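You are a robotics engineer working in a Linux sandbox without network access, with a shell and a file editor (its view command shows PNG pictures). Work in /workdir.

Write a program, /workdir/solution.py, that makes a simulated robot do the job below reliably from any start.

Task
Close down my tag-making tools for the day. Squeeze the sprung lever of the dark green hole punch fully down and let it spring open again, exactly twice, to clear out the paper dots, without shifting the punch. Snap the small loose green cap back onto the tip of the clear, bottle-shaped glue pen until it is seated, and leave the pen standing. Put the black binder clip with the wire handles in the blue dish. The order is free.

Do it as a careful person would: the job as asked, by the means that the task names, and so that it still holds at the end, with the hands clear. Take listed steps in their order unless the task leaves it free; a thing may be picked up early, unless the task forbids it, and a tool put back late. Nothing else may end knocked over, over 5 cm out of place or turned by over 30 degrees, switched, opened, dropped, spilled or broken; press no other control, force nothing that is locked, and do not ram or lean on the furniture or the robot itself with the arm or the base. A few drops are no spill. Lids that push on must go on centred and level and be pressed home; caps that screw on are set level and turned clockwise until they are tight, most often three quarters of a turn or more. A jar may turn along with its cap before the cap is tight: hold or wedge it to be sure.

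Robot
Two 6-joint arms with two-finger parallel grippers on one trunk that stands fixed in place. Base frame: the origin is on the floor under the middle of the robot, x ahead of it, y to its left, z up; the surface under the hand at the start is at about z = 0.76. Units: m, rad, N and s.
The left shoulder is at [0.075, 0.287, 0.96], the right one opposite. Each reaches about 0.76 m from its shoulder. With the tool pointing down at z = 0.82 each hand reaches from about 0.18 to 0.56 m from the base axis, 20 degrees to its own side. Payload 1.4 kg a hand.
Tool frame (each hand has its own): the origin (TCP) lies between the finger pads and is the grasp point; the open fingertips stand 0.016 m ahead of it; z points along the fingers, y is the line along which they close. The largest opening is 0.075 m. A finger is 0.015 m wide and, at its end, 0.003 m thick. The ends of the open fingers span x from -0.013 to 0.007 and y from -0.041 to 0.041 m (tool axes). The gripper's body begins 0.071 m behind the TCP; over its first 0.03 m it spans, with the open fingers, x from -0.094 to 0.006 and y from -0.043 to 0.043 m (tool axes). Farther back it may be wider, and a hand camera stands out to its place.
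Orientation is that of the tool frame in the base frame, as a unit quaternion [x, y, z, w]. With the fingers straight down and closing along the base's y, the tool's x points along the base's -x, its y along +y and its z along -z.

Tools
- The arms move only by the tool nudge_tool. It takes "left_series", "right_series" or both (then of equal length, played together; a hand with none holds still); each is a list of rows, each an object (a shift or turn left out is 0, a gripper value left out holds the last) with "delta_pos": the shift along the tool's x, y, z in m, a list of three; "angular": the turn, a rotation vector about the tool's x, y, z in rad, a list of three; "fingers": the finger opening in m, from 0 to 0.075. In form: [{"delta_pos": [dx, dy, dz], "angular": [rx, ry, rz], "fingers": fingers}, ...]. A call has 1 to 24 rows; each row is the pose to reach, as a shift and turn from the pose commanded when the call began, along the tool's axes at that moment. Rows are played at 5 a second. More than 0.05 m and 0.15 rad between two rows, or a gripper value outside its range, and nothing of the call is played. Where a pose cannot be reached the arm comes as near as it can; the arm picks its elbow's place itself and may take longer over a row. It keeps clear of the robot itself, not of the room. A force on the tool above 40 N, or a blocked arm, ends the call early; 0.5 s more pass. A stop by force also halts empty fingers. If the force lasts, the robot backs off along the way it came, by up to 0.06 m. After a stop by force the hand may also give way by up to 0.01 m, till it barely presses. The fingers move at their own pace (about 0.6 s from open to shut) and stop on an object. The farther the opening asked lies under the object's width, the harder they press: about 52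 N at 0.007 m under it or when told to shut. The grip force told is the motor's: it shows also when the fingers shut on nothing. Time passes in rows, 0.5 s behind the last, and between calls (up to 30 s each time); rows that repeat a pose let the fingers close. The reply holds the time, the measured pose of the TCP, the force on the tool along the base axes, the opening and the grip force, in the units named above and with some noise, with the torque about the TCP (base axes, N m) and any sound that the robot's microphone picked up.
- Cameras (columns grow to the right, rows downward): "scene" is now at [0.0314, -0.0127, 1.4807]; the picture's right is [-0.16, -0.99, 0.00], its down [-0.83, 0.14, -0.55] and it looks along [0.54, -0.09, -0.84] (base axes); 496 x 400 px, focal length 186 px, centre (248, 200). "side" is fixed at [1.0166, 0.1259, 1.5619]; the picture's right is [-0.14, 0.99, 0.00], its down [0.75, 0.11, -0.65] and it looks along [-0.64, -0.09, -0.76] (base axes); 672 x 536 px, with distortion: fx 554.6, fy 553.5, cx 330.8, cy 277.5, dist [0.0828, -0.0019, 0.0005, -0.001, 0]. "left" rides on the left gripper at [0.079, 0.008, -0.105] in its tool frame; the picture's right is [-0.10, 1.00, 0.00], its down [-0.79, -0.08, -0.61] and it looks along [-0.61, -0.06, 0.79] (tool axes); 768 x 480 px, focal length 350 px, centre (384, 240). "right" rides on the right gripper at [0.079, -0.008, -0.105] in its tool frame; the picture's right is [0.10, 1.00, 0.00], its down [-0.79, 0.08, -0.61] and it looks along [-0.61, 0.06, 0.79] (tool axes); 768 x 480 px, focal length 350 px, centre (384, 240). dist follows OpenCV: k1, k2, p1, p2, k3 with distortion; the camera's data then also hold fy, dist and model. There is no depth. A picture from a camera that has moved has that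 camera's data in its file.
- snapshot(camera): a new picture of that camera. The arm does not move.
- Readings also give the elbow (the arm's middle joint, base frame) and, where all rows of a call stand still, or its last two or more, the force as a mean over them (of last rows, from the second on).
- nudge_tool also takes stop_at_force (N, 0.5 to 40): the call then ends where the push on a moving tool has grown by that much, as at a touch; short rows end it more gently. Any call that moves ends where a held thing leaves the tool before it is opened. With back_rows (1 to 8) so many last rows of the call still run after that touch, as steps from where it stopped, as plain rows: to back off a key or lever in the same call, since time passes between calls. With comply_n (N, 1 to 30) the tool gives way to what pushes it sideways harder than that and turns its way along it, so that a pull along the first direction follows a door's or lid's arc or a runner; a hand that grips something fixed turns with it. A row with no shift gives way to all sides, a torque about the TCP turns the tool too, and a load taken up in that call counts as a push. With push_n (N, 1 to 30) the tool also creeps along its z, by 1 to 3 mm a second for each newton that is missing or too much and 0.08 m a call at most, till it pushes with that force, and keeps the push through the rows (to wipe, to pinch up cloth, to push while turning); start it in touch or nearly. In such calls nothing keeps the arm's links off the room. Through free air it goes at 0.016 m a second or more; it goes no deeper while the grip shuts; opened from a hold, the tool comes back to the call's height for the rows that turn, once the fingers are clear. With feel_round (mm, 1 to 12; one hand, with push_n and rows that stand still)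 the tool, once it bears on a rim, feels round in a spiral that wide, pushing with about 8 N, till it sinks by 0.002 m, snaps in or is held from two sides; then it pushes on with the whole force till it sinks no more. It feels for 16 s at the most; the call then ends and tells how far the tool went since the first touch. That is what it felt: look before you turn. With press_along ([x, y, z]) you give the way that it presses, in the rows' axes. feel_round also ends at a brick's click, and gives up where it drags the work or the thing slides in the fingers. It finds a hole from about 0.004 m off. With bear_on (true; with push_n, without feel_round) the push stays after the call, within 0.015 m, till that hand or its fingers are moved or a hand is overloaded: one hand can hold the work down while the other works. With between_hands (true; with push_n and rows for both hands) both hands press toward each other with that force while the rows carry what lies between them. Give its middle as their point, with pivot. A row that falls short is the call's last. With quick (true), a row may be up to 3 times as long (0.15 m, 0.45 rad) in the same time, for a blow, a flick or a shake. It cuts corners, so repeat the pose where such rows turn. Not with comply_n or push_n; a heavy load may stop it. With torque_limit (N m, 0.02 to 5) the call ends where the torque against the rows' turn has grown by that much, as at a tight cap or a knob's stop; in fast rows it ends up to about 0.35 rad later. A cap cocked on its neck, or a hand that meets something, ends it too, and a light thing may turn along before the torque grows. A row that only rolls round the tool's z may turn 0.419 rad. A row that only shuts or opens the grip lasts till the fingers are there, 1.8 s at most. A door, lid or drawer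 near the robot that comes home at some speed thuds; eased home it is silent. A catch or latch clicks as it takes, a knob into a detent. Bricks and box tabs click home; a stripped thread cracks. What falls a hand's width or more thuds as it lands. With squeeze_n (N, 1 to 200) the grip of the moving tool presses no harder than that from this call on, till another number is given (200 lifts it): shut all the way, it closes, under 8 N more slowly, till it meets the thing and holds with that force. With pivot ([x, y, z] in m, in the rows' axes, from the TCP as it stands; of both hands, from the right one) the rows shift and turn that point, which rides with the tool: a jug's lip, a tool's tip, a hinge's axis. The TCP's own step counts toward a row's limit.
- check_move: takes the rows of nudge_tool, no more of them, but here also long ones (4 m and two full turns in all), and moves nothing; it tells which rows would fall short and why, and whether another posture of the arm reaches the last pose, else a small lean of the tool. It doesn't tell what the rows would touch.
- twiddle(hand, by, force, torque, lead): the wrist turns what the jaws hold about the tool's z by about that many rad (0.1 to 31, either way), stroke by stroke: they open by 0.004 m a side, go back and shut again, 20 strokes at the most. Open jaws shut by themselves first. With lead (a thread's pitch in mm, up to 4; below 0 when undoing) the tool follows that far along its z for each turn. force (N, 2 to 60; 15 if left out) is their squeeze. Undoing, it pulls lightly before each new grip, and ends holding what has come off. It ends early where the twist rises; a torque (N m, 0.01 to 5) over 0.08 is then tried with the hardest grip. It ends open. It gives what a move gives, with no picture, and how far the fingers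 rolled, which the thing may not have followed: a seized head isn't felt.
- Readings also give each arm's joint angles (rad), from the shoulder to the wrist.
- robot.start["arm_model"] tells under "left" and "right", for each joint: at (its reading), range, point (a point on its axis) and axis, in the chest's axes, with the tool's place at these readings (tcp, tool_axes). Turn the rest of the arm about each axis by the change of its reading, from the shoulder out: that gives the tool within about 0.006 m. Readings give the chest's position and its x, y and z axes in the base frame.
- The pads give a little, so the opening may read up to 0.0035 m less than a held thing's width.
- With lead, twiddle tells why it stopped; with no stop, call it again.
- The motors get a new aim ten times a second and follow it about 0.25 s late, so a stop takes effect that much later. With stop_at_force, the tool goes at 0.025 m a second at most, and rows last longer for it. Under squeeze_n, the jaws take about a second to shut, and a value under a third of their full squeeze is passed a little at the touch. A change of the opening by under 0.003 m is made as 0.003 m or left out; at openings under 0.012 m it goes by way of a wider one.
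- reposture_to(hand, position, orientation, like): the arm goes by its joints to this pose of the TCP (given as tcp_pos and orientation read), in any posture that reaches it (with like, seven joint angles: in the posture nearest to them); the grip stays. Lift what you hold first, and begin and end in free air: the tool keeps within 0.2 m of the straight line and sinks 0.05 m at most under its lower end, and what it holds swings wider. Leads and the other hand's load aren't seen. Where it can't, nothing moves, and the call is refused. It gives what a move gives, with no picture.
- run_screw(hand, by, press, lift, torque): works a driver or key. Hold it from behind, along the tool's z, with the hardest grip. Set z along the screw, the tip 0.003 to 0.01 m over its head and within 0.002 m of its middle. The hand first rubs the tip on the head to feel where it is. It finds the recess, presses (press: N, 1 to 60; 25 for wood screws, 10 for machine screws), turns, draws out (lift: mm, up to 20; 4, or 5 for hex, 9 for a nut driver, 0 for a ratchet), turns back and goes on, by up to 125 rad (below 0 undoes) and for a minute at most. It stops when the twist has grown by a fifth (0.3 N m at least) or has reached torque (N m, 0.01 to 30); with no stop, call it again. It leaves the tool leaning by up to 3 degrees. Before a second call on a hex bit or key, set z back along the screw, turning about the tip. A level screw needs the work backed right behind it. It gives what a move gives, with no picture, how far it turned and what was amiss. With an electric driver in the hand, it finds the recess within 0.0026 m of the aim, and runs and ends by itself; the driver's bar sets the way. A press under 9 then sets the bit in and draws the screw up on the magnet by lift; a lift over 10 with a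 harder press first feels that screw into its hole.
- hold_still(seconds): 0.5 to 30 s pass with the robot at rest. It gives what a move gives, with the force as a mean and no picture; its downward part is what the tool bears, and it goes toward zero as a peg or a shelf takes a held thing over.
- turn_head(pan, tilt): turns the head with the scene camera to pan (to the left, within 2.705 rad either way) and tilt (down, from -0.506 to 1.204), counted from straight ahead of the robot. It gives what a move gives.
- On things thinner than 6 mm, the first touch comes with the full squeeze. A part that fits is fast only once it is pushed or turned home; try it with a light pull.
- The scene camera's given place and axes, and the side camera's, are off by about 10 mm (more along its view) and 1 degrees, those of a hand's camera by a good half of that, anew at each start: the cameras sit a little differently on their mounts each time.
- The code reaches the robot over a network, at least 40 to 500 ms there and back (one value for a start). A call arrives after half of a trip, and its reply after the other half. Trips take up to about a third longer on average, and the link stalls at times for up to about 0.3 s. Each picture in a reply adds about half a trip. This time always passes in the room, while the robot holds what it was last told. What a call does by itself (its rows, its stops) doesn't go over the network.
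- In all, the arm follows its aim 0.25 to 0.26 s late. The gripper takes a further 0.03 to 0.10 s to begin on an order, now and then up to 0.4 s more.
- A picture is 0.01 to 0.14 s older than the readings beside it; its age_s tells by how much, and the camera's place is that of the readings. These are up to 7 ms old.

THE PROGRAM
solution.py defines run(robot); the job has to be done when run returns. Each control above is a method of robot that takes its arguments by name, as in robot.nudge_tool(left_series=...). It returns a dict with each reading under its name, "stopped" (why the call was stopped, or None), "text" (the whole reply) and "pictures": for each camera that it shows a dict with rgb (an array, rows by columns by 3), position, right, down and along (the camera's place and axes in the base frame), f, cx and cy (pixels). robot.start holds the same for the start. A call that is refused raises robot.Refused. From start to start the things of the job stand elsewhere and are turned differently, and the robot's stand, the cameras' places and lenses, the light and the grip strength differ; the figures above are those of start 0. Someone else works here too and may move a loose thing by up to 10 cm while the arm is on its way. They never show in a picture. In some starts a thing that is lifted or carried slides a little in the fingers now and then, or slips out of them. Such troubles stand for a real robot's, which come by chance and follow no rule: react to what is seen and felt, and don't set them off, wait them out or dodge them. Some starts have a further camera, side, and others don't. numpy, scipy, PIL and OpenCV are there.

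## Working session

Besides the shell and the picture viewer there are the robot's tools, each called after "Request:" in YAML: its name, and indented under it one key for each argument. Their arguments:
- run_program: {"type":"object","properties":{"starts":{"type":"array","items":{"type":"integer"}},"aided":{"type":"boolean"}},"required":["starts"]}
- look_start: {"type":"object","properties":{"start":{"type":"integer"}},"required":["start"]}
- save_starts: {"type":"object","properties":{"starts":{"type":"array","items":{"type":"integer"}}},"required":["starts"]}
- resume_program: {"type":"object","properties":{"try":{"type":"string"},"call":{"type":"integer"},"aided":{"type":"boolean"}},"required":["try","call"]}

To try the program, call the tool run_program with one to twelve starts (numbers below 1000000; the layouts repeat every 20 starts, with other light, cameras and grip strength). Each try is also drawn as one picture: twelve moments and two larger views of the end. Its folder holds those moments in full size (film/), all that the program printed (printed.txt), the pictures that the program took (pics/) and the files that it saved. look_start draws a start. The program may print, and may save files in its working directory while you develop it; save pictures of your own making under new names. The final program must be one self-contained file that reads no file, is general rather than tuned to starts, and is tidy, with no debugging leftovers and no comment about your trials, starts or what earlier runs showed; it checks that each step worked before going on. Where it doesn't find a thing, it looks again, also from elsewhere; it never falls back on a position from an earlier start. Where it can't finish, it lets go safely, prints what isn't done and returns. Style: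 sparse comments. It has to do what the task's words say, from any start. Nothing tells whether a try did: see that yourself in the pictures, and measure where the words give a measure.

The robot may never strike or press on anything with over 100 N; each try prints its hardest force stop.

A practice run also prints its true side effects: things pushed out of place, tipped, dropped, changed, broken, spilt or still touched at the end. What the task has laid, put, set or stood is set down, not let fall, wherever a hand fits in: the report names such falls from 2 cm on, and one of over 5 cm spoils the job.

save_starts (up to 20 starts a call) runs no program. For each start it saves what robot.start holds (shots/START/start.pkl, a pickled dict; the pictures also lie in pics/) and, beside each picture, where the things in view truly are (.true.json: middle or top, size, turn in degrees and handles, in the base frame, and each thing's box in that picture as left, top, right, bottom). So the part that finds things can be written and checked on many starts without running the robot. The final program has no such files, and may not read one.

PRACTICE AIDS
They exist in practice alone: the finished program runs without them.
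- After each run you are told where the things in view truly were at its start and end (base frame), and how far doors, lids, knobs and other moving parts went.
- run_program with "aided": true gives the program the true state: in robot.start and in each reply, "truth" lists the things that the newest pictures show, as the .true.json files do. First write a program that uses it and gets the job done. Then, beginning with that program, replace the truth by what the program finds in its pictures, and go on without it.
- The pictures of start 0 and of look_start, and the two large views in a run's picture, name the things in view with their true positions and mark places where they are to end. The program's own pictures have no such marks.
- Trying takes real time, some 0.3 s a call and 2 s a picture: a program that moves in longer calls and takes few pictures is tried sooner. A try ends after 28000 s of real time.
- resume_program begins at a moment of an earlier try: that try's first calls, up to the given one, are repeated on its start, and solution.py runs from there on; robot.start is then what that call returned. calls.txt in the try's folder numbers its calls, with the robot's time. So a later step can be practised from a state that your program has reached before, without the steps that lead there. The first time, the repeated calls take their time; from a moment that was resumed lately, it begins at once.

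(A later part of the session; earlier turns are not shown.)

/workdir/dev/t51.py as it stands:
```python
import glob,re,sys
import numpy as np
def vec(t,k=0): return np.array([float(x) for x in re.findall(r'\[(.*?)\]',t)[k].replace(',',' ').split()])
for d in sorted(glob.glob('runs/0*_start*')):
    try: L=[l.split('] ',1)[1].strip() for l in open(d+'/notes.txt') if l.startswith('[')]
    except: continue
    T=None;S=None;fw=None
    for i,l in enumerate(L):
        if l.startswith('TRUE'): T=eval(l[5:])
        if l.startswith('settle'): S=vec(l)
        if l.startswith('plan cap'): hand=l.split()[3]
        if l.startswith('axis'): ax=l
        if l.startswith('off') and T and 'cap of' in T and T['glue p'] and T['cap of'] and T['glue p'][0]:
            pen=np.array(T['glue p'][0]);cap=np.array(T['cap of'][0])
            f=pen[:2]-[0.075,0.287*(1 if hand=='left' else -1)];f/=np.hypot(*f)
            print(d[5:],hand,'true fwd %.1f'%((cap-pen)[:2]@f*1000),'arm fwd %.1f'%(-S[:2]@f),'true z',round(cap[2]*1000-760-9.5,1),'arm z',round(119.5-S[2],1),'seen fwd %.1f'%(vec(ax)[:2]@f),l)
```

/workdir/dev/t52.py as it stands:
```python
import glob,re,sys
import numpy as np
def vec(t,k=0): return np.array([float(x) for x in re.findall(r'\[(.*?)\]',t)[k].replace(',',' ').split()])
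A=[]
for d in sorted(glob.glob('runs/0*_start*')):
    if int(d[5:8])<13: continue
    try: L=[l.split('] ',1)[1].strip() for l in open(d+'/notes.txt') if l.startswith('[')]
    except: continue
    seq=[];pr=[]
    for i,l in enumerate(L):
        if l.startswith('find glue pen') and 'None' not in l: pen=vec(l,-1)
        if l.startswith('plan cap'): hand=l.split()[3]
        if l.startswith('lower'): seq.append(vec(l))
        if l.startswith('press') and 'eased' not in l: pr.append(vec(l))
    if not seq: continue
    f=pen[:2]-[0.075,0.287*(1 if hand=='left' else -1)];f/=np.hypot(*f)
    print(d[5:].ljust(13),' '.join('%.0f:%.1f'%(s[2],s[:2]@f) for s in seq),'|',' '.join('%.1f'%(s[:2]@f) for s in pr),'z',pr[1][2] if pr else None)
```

Request:
run_program:
  starts: [19,15,7,17,12]
  aided: true

```text
start 19: the program ran to its end; ended at 165 s after 92 calls; force stops 0; side effects: none; picture: runs/034_start19/film.png
truly, at the start (base frame, m): punch lever middle [0.333, -0.191, 0.81], turned to -0.0 degrees (shut 0.0, open 22.0); glue pen middle [0.462, -0.144, 0.817], turned 3.0 degrees; binder clip middle [0.526, 0.082, 0.768], turned 74.0 degrees; blue sorting dish middle [0.614, 0.158, 0.776], turned 48.0 degrees; one-hole punch middle [0.322, -0.18, 0.78], turned -135.0 degrees; staple magazine middle [0.444, -0.373, 0.774], turned to -0.0 degrees (shut 0.0, open 4.0); stapler arm middle [0.461, -0.359, 0.774], turned to -0.0 degrees (shut 0.0, open 7.0); rose-gold stapler middle [0.437, -0.382, 0.774], turned -32.0 degrees; brown kraft card middle [0.475, -0.388, 0.76], turned -101.0 degrees; cap of the glue pen middle [0.481, -0.014, 0.769], turned -135.0 degrees; cream hang card with a checked header middle [0.582, -0.235, 0.762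], turned -130.0 degrees; aged tan card middle [0.547, -0.356, 0.761], turned -180.0 degrees; strip of tape backing middle [0.555, -0.381, 0.762], its own corners [[0.557, -0.366, 0.763], [0.546, -0.392, 0.762], [0.552, -0.396, 0.762], [0.564, -0.368, 0.763]], 100% lying open; plain white card middle [0.608, -0.244, 0.76], turned -142.0 degrees; strip of white gauze middle [0.223, -0.477, 0.761], its own corners [[0.257, -0.412, 0.761], [0.16, -0.521, 0.76], [0.187, -0.544, 0.76], [0.283, -0.434, 0.762]], 96% lying open; pale yellow card middle [0.456, -0.495, 0.76], turned -141.0 degrees
truly, at the end (base frame, m): punch lever middle [0.333, -0.191, 0.81], turned to -0.0 degrees (shut 0.0, open 22.0); glue pen middle [0.462, -0.143, 0.817], turned 3.0 degrees; binder clip middle [0.526, 0.082, 0.768], turned 74.0 degrees; blue sorting dish middle [0.614, 0.158, 0.776], turned 48.0 degrees; strip of white gauze middle [0.223, -0.477, 0.761], its own corners [[0.257, -0.412, 0.761], [0.16, -0.521, 0.76], [0.187, -0.544, 0.76], [0.283, -0.434, 0.762]], 96% lying open; art brush middle [0.35, -0.612, 0.765], turned -45.0 degrees; rose-gold stapler middle [0.437, -0.382, 0.774], turned -32.0 degrees; staple magazine middle [0.444, -0.373, 0.774], turned to -0.0 degrees (shut 0.0, open 4.0); pale yellow card middle [0.456, -0.495, 0.76], turned -141.0 degrees; stapler arm middle [0.461, -0.359, 0.774], turned to -0.0 degrees (shut 0.0, open 7.0); brown kraft card middle [0.475, -0.388, 0.76], turned -101.0 degrees; cut-out tea card middle [0.488, -0.555, 0.764], turned -149.0 degrees; open white scrap box middle [0.512, -0.565, 0.782], turned -139.0 degrees; narrow dust flap of the white box middle [0.553, -0.515, 0.81], turned to -0.0 degrees (shut 155.0, open 0.0); piece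 of inked corrugated board middle [0.55, -0.486, 0.762], turned -135.0 degrees; strip of peeled liner middle [0.545, -0.497, 0.764], turned -152.0 degrees
truly, parts that move: punch lever turns from 0 (shut) to 22 (open) degrees: -0 at the start, -0 to -0 on the way, -0 at the end; staple magazine turns from 0 (shut) to 4 (open) degrees: -0 at the start, -0 to -0 on the way, -0 at the end; stapler arm turns from 0 (shut) to 7 (open) degrees: -0 at the start, -0 to -0 on the way, -0 at the end; narrow dust flap of the white box turns from 155 (shut) to 0 (open) degrees: -0 at the start, -0 to -0 on the way, -0 at the end; barcode flap of the game carton turns from -5 (shut) to 150 (open) degrees: -0 at the start, -0 to -0 on the way, -0 at the end; blue side tab of the game carton turns from -5 (shut) to 150 (open) degrees: -0 at the start, -0 to -0 on the way, -0 at the end

start 15: the program ran to its end; ended at 171 s after 97 calls; force stops 0; side effects: none; picture: runs/034_start15/film.png
truly, at the start (base frame, m): punch lever middle [0.57, -0.15, 0.81], turned to -0.0 degrees (shut 0.0, open 22.0); glue pen middle [0.42, -0.022, 0.817], turned 6.0 degrees; binder clip middle [0.451, 0.147, 0.768], turned 57.0 degrees; blue sorting dish middle [0.623, 0.196, 0.776], turned -10.0 degrees; cap of the glue pen middle [0.55, 0.08, 0.769], turned -90.0 degrees; one-hole punch middle [0.555, -0.15, 0.78], turned -90.0 degrees
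truly, at the end (base frame, m): punch lever middle [0.57, -0.15, 0.81], turned to -0.0 degrees (shut 0.0, open 22.0); glue pen middle [0.421, -0.022, 0.817], turned 5.0 degrees; binder clip middle [0.451, 0.147, 0.768], turned 57.0 degrees; blue sorting dish middle [0.623, 0.196, 0.776], turned -10.0 degrees
truly, parts that move: punch lever turns from 0 (shut) to 22 (open) degrees: -0 at the start, -0 to -0 on the way, -0 at the end; blue side tab of the game carton turns from -5 (shut) to 150 (open) degrees: -0 at the start, -0 to -0 on the way, -0 at the end; barcode flap of the game carton turns from -5 (shut) to 150 (open) degrees: -0 at the start, -0 to -0 on the way, -0 at the end; stapler arm turns from 0 (shut) to 7 (open) degrees: -0 at the start, -0 to -0 on the way, -0 at the end; staple magazine turns from 0 (shut) to 4 (open) degrees: -0 at the start, -0 to -0 on the way, -0 at the end

start 7: the program ran to its end; ended at 159 s after 94 calls; force stops 0; side effects: none; picture: runs/034_start7/film.png
truly, at the start (base frame, m): punch lever middle [0.297, -0.156, 0.81], turned to -0.0 degrees (shut 0.0, open 22.0); glue pen middle [0.463, -0.035, 0.817], turned 15.0 degrees; binder clip middle [0.538, 0.12, 0.768], turned 128.0 degrees; blue sorting dish middle [0.66, 0.204, 0.776], turned -37.0 degrees; one-hole punch middle [0.286, -0.145, 0.78], turned -135.0 degrees; cap of the glue pen middle [0.445, 0.021, 0.769], turned -135.0 degrees; stapler arm middle [0.426, -0.324, 0.774], turned to -0.0 degrees (shut 0.0, open 7.0); staple magazine middle [0.408, -0.338, 0.774], turned to -0.0 degrees (shut 0.0, open 4.0); rose-gold stapler middle [0.402, -0.347, 0.774], turned -32.0 degrees; cream hang card with a checked header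 middle [0.547, -0.199, 0.762], turned -130.0 degrees; brown kraft card middle [0.439, -0.353, 0.76], turned -101.0 degrees; plain white card middle [0.573, -0.209, 0.76], turned -142.0 degrees; aged tan card middle [0.512, -0.32, 0.761], turned -180.0 degrees; strip of tape backing middle [0.52, -0.346, 0.762], its own corners [[0.522, -0.331, 0.763], [0.51, -0.357, 0.762], [0.517, -0.361, 0.762], [0.528, -0.333, 0.763]], 100% lying open; blue side tab of the game carton middle [0.626, -0.104, 0.772], turned to -0.0 degrees (shut -5.0, open 150.0); windmill postage stamp middle [0.622, -0.23, 0.762], turned -131.0 degrees
truly, at the end (base frame, m): punch lever middle [0.297, -0.156, 0.81], turned to -0.0 degrees (shut 0.0, open 22.0); glue pen middle [0.466, -0.037, 0.817], turned 15.0 degrees; binder clip middle [0.538, 0.12, 0.768], turned 128.0 degrees; blue sorting dish middle [0.66, 0.204, 0.776], turned -37.0 degrees; art brush middle [0.315, -0.576, 0.765], turned -45.0 degrees; pale yellow card middle [0.421, -0.46, 0.76], turned -141.0 degrees; rose-gold stapler middle [0.402, -0.347, 0.774], turned -32.0 degrees; staple magazine middle [0.408, -0.338, 0.774], turned to -0.0 degrees (shut 0.0, open 4.0); cut-out tea card middle [0.452, -0.519, 0.764], turned -149.0 degrees; open white scrap box middle [0.477, -0.53, 0.782], turned -139.0 degrees; stapler arm middle [0.426, -0.324, 0.774], turned to -0.0 degrees (shut 0.0, open 7.0); narrow dust flap of the white box middle [0.518, -0.48, 0.81], turned to -0.0 degrees (shut 155.0, open 0.0); brown kraft card middle [0.439, -0.353, 0.76], turned -101.0 degrees; cut-out ticket card middle [0.49, -0.56, 0.764], turned -123.0 degrees; cap of the craft glue middle [0.574, -0.503, 0.884], turned 177.0 degrees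; strip of peeled liner middle [0.51, -0.461, 0.764], turned -152.0 degrees
truly, parts that move: punch lever turns from 0 (shut) to 22 (open) degrees: -0 at the start, -0 to -0 on the way, -0 at the end; stapler arm turns from 0 (shut) to 7 (open) degrees: -0 at the start, -0 to -0 on the way, -0 at the end; staple magazine turns from 0 (shut) to 4 (open) degrees: -0 at the start, -0 to -0 on the way, -0 at the end; blue side tab of the game carton turns from -5 (shut) to 150 (open) degrees: -0 at the start, -0 to -0 on the way, -0 at the end; narrow dust flap of the white box turns from 155 (shut) to 0 (open) degrees: -0 at the start, -0 to -0 on the way, -0 at the end; barcode flap of the game carton turns from -5 (shut) to 150 (open) degrees: -0 at the start, -0 to -0 on the way, -0 at the end

start 17: the program ran to its end; ended at 159 s after 99 calls; force stops 0; side effects: none; picture: runs/034_start17/film.png
truly, at the start (base frame, m): punch lever middle [0.297, -0.085, 0.81], turned to -0.0 degrees (shut 0.0, open 22.0); glue pen middle [0.365, 0.066, 0.817], turned -98.0 degrees; binder clip middle [0.644, 0.193, 0.768], turned 85.0 degrees; blue sorting dish middle [0.545, 0.284, 0.776], turned -149.0 degrees; one-hole punch middle [0.286, -0.074, 0.78], turned -135.0 degrees; cap of the glue pen middle [0.445, 0.092, 0.769], turned -135.0 degrees; staple magazine middle [0.408, -0.267, 0.774], turned to -0.0 degrees (shut 0.0, open 4.0); stapler arm middle [0.426, -0.253, 0.774], turned to -0.0 degrees (shut 0.0, open 7.0); rose-gold stapler middle [0.402, -0.276, 0.774], turned -32.0 degrees; brown kraft card middle [0.439, -0.282, 0.76], turned -101.0 degrees; cream hang card with a checked header middle [0.547, -0.129, 0.762],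 turned -130.0 degrees; aged tan card middle [0.512, -0.25, 0.761], turned -180.0 degrees; plain white card middle [0.573, -0.138, 0.76], turned -142.0 degrees; strip of tape backing middle [0.52, -0.275, 0.762], its own corners [[0.522, -0.26, 0.763], [0.51, -0.286, 0.762], [0.517, -0.29, 0.762], [0.528, -0.262, 0.763]], 100% lying open; pale yellow card middle [0.421, -0.389, 0.76], turned -141.0 degrees; blue side tab of the game carton middle [0.626, -0.034, 0.772], turned to -0.0 degrees (shut -5.0, open 150.0)
truly, at the end (base frame, m): punch lever middle [0.297, -0.085, 0.81], turned to -0.0 degrees (shut 0.0, open 22.0); glue pen middle [0.365, 0.066, 0.817], turned -97.0 degrees; binder clip middle [0.644, 0.193, 0.768], turned 85.0 degrees; blue sorting dish middle [0.545, 0.284, 0.776], turned -149.0 degrees; art brush middle [0.315, -0.506, 0.765], turned -45.0 degrees; pale yellow card middle [0.421, -0.389, 0.76], turned -141.0 degrees; cut-out tea card middle [0.452, -0.449, 0.764], turned -149.0 degrees; open white scrap box middle [0.477, -0.459, 0.782], turned -139.0 degrees; rose-gold stapler middle [0.402, -0.276, 0.774], turned -32.0 degrees; cut-out ticket card middle [0.49, -0.489, 0.764], turned -123.0 degrees; narrow dust flap of the white box middle [0.518, -0.409, 0.81], turned to -0.0 degrees (shut 155.0, open 0.0); staple magazine middle [0.408, -0.267, 0.774], turned to -0.0 degrees (shut 0.0, open 4.0); cap of the craft glue middle [0.574, -0.433, 0.884], turned 177.0 degrees; strip of peeled liner middle [0.51, -0.39, 0.764], turned -152.0 degrees; brown kraft card middle [0.439, -0.282, 0.76], turned -101.0 degrees; piece of inked corrugated board middle [0.515, -0.38, 0.762], turned -135.0 degrees
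truly, parts that move: punch lever turns from 0 (shut) to 22 (open) degrees: -0 at the start, -0 to -0 on the way, -0 at the end; staple magazine turns from 0 (shut) to 4 (open) degrees: -0 at the start, -0 to -0 on the way, -0 at the end; stapler arm turns from 0 (shut) to 7 (open) degrees: -0 at the start, -0 to -0 on the way, -0 at the end; blue side tab of the game carton turns from -5 (shut) to 150 (open) degrees: -0 at the start, -0 to -0 on the way, -0 at the end; narrow dust flap of the white box turns from 155 (shut) to 0 (open) degrees: -0 at the start, -0 to -0 on the way, -0 at the end; barcode flap of the game carton turns from -5 (shut) to 150 (open) degrees: -0 at the start, -0 to -0 on the way, -0 at the end

start 12: the program ran to its end; ended at 186 s after 97 calls; force stops 0; side effects: none; picture: runs/034_start12/film.png
truly, at the start (base frame, m): punch lever middle [0.262, -0.191, 0.81], turned to -0.0 degrees (shut 0.0, open 22.0); glue pen middle [0.347, -0.17, 0.817], turned 0.0 degrees; binder clip middle [0.546, 0.045, 0.768], turned -134.0 degrees; blue sorting dish middle [0.537, 0.198, 0.776], turned -37.0 degrees; one-hole punch middle [0.251, -0.18, 0.78], turned -135.0 degrees; stapler arm middle [0.39, -0.359, 0.774], turned to -0.0 degrees (shut 0.0, open 7.0); staple magazine middle [0.373, -0.373, 0.774], turned to -0.0 degrees (shut 0.0, open 4.0); rose-gold stapler middle [0.366, -0.382, 0.774], turned -32.0 degrees; brown kraft card middle [0.404, -0.388, 0.76], turned -101.0 degrees; cream hang card with a checked header middle [0.511, -0.235, 0.762], turned -130.0 degrees; aged tan card middle [0.477, -0.356, 0.761], turned -180.0 degrees; plain white card middle [0.538, -0.244, 0.76], turned -142.0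 degrees; cap of the glue pen middle [0.41, -0.014, 0.769], turned -135.0 degrees; strip of tape backing middle [0.485, -0.381, 0.762], its own corners [[0.486, -0.366, 0.763], [0.475, -0.392, 0.762], [0.482, -0.396, 0.762], [0.493, -0.368, 0.763]], 100% lying open; thin torn strip middle [0.525, -0.383, 0.76], its own corners [[0.53, -0.36, 0.76], [0.511, -0.402, 0.76], [0.514, -0.405, 0.76], [0.53, -0.384, 0.76]], 100% lying open; windmill postage stamp middle [0.587, -0.266, 0.762], turned -131.0 degrees
truly, at the end (base frame, m): punch lever middle [0.262, -0.191, 0.81], turned to -0.0 degrees (shut 0.0, open 22.0); glue pen middle [0.348, -0.171, 0.817], turned 0.0 degrees; binder clip middle [0.546, 0.045, 0.768], turned -134.0 degrees; blue sorting dish middle [0.537, 0.198, 0.776], turned -37.0 degrees; rose-gold stapler middle [0.366, -0.382, 0.774], turned -32.0 degrees; pale yellow card middle [0.385, -0.495, 0.76], turned -141.0 degrees; art brush middle [0.279, -0.612, 0.765], turned -45.0 degrees; staple magazine middle [0.373, -0.373, 0.774], turned to -0.0 degrees (shut 0.0, open 4.0); stapler arm middle [0.39, -0.359, 0.774], turned to -0.0 degrees (shut 0.0, open 7.0); brown kraft card middle [0.404, -0.388, 0.76], turned -101.0 degrees; cut-out tea card middle [0.417, -0.555, 0.764], turned -149.0 degrees; narrow dust flap of the white box middle [0.482, -0.515, 0.81], turned to -0.0 degrees (shut 155.0, open 0.0); open white scrap box middle [0.442, -0.565, 0.782], turned -139.0 degrees; cap of the craft glue middle [0.539, -0.539, 0.884], turned 177.0 degrees; piece of inked corrugated board middle [0.479, -0.486, 0.762], turned -135.0 degrees; strip of peeled liner middle [0.475, -0.497, 0.764], turned -152.0 degrees
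truly, parts that move: punch lever turns from 0 (shut) to 22 (open) degrees: -0 at the start, -0 to -0 on the way, -0 at the end; stapler arm turns from 0 (shut) to 7 (open) degrees: -0 at the start, -0 to -0 on the way, -0 at the end; staple magazine turns from 0 (shut) to 4 (open) degrees: -0 at the start, -0 to -0 on the way, -0 at the end; narrow dust flap of the white box turns from 155 (shut) to 0 (open) degrees: -0 at the start, -0 to -0 on the way, -0 at the end; barcode flap of the game carton turns from -5 (shut) to 150 (open) degrees: -0 at the start, -0 to -0 on the way, -0 at the end; blue side tab of the game carton turns from -5 (shut) to 150 (open) degrees: -0 at the start, -0 to -0 on the way, -0 at the end
```

```bash
cd /workdir && export OMP_NUM_THREADS=1 OPENBLAS_NUM_THREADS=1 && python3 sumry.py 034; python3 dev/t51.py | grep ^034; python3 dev/t52.py | grep ^034; cat build.sh; wc -l src/*.py
```

```text
034_start7 minlink 5|cap:0.87, 0.75, 0.6|pen:0.81|punch:0.87|clip:0.78|dish:0.9|cap 2.190|@54 held 0.99 [-0.2 -1.7] 0.0108 0.91|snap@9.0|@91 capped 0.92 1.0 [ 3.3 -1.9 0. ]|@93 capped 0.92 1.0 [-0.1 -0. 0. ]
034_start12 minlink 4|cap:0.88, 0.75, 0.6|pen:0.79|punch:0.83|clip:0.83|dish:0.9|cap 0.954 R|snap@10.5|@93 capped 0.92 1.0 [ 0.6 -0.3 0. ]|@95 capped 0.92 1.0 [ 0.1 -0.2 0. ]
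034_start15 minlink 5|cap:0.86, 0.73, 0.6|pen:0.68|punch:0.81|clip:0.86|dish:0.84|cap 1.141|@69 held 0.7 [-0.2 1.4] 0.0108 0.69|snap@9.0|@94 capped 0.93 1.0 [ 0.8 -0.2 0. ]|@96 capped 0.93 1.0 [0.1 0.1 0. ]
034_start17 minlink 3|cap:0.89, 0.75, 0.6|pen:0.74|punch:0.83|clip:0.83|dish:0.88|cap 1.927|snap@10.5|@96 capped 0.9 1.0 [0.4 0.2 0. ]|@98 capped 0.89 1.0 [ 0.2 -0.2 0. ]
034_start19 minlink 4|cap:0.89, 0.76, 0.6|pen:0.78|punch:0.86|clip:0.79|dish:0.89|cap 1.051 R|@55 held 0.98 [ 1. -1.9] 0.0118 0.92|snap@9.0|@89 capped 0.91 1.0 [ 1.3 -0. 0. ]|@91 capped 0.91 1.0 [0.1 0.1 0. ]
034_start12 right true fwd -0.5 arm fwd 0.0 true z 118.5 arm z 119.2 seen fwd -0.7 off -1.4
034_start12 right true fwd -0.9 arm fwd -0.2 true z 117.5 arm z 118.1 seen fwd -0.7 off -0.5
034_start15 left true fwd 0.0 arm fwd 0.7 true z 118.5 arm z 118.5 seen fwd -0.5 off 0.1
034_start17 left true fwd -1.8 arm fwd -0.9 true z 118.5 arm z 118.9 seen fwd -0.7 off -1.7
034_start17 left true fwd -0.6 arm fwd 0.2 true z 119.5 arm z 120.0 seen fwd -0.7 off -0.7
034_start19 right true fwd 0.0 arm fwd 0.8 true z 120.5 arm z 120.9 seen fwd 0.1 off 0.8
034_start7 left true fwd 1.4 arm fwd 0.4 true z 116.5 arm z 119.5 seen fwd -0.5 off 0.0
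034_start12   117:0.3 115:-0.3 114:-0.7 109:-2.1 106:-2.1 103:-1.6 | 1.3 0.3 0.3 0.1 0.1 0.2 1.4 1.4 z 100.9
034_start15   118:-0.6 118:0.8 117:-0.2 115:0.0 112:0.0 112:0.5 109:-0.1 107:0.1 107:0.6 102:-1.1 | 0.8 1.1 0.6 0.1 1.1 -0.1 0.5 z 100.1
034_start17   117:0.4 115:1.8 114:1.7 110:-1.1 109:-1.3 107:-0.7 106:1.2 103:0.5 | 1.9 0.6 0.6 1.1 0.4 0.4 0.9 0.5 z 100.4
034_start19   116:-0.1 115:1.2 113:0.8 111:0.2 110:-0.3 105:-1.2 105:-0.7 104:0.0 102:0.3 | 2.1 1.1 0.5 0.3 0.7 0.3 0.9 z 101.7
034_start7    119:0.2 118:-0.6 116:-0.4 111:-0.4 111:-0.5 111:0.9 106:-0.3 104:-0.9 | 1.5 0.6 1.3 1.8 3.1 1.8 1.4 z 101.1
#!/bin/bash
# ./build.sh final | ./build.sh [extra files]
cd /workdir
if [ "$1" = final ]; then cat src/*.py | grep -v '#D$' > solution.py; else cat src/*.py "$@" > solution.py; fi
python3 -m py_compile solution.py
  156 src/a_geom.py
  330 src/b_calib.py
  199 src/c_things.py
  252 src/d_arm.py
  703 src/e_job.py
 1640 total
```

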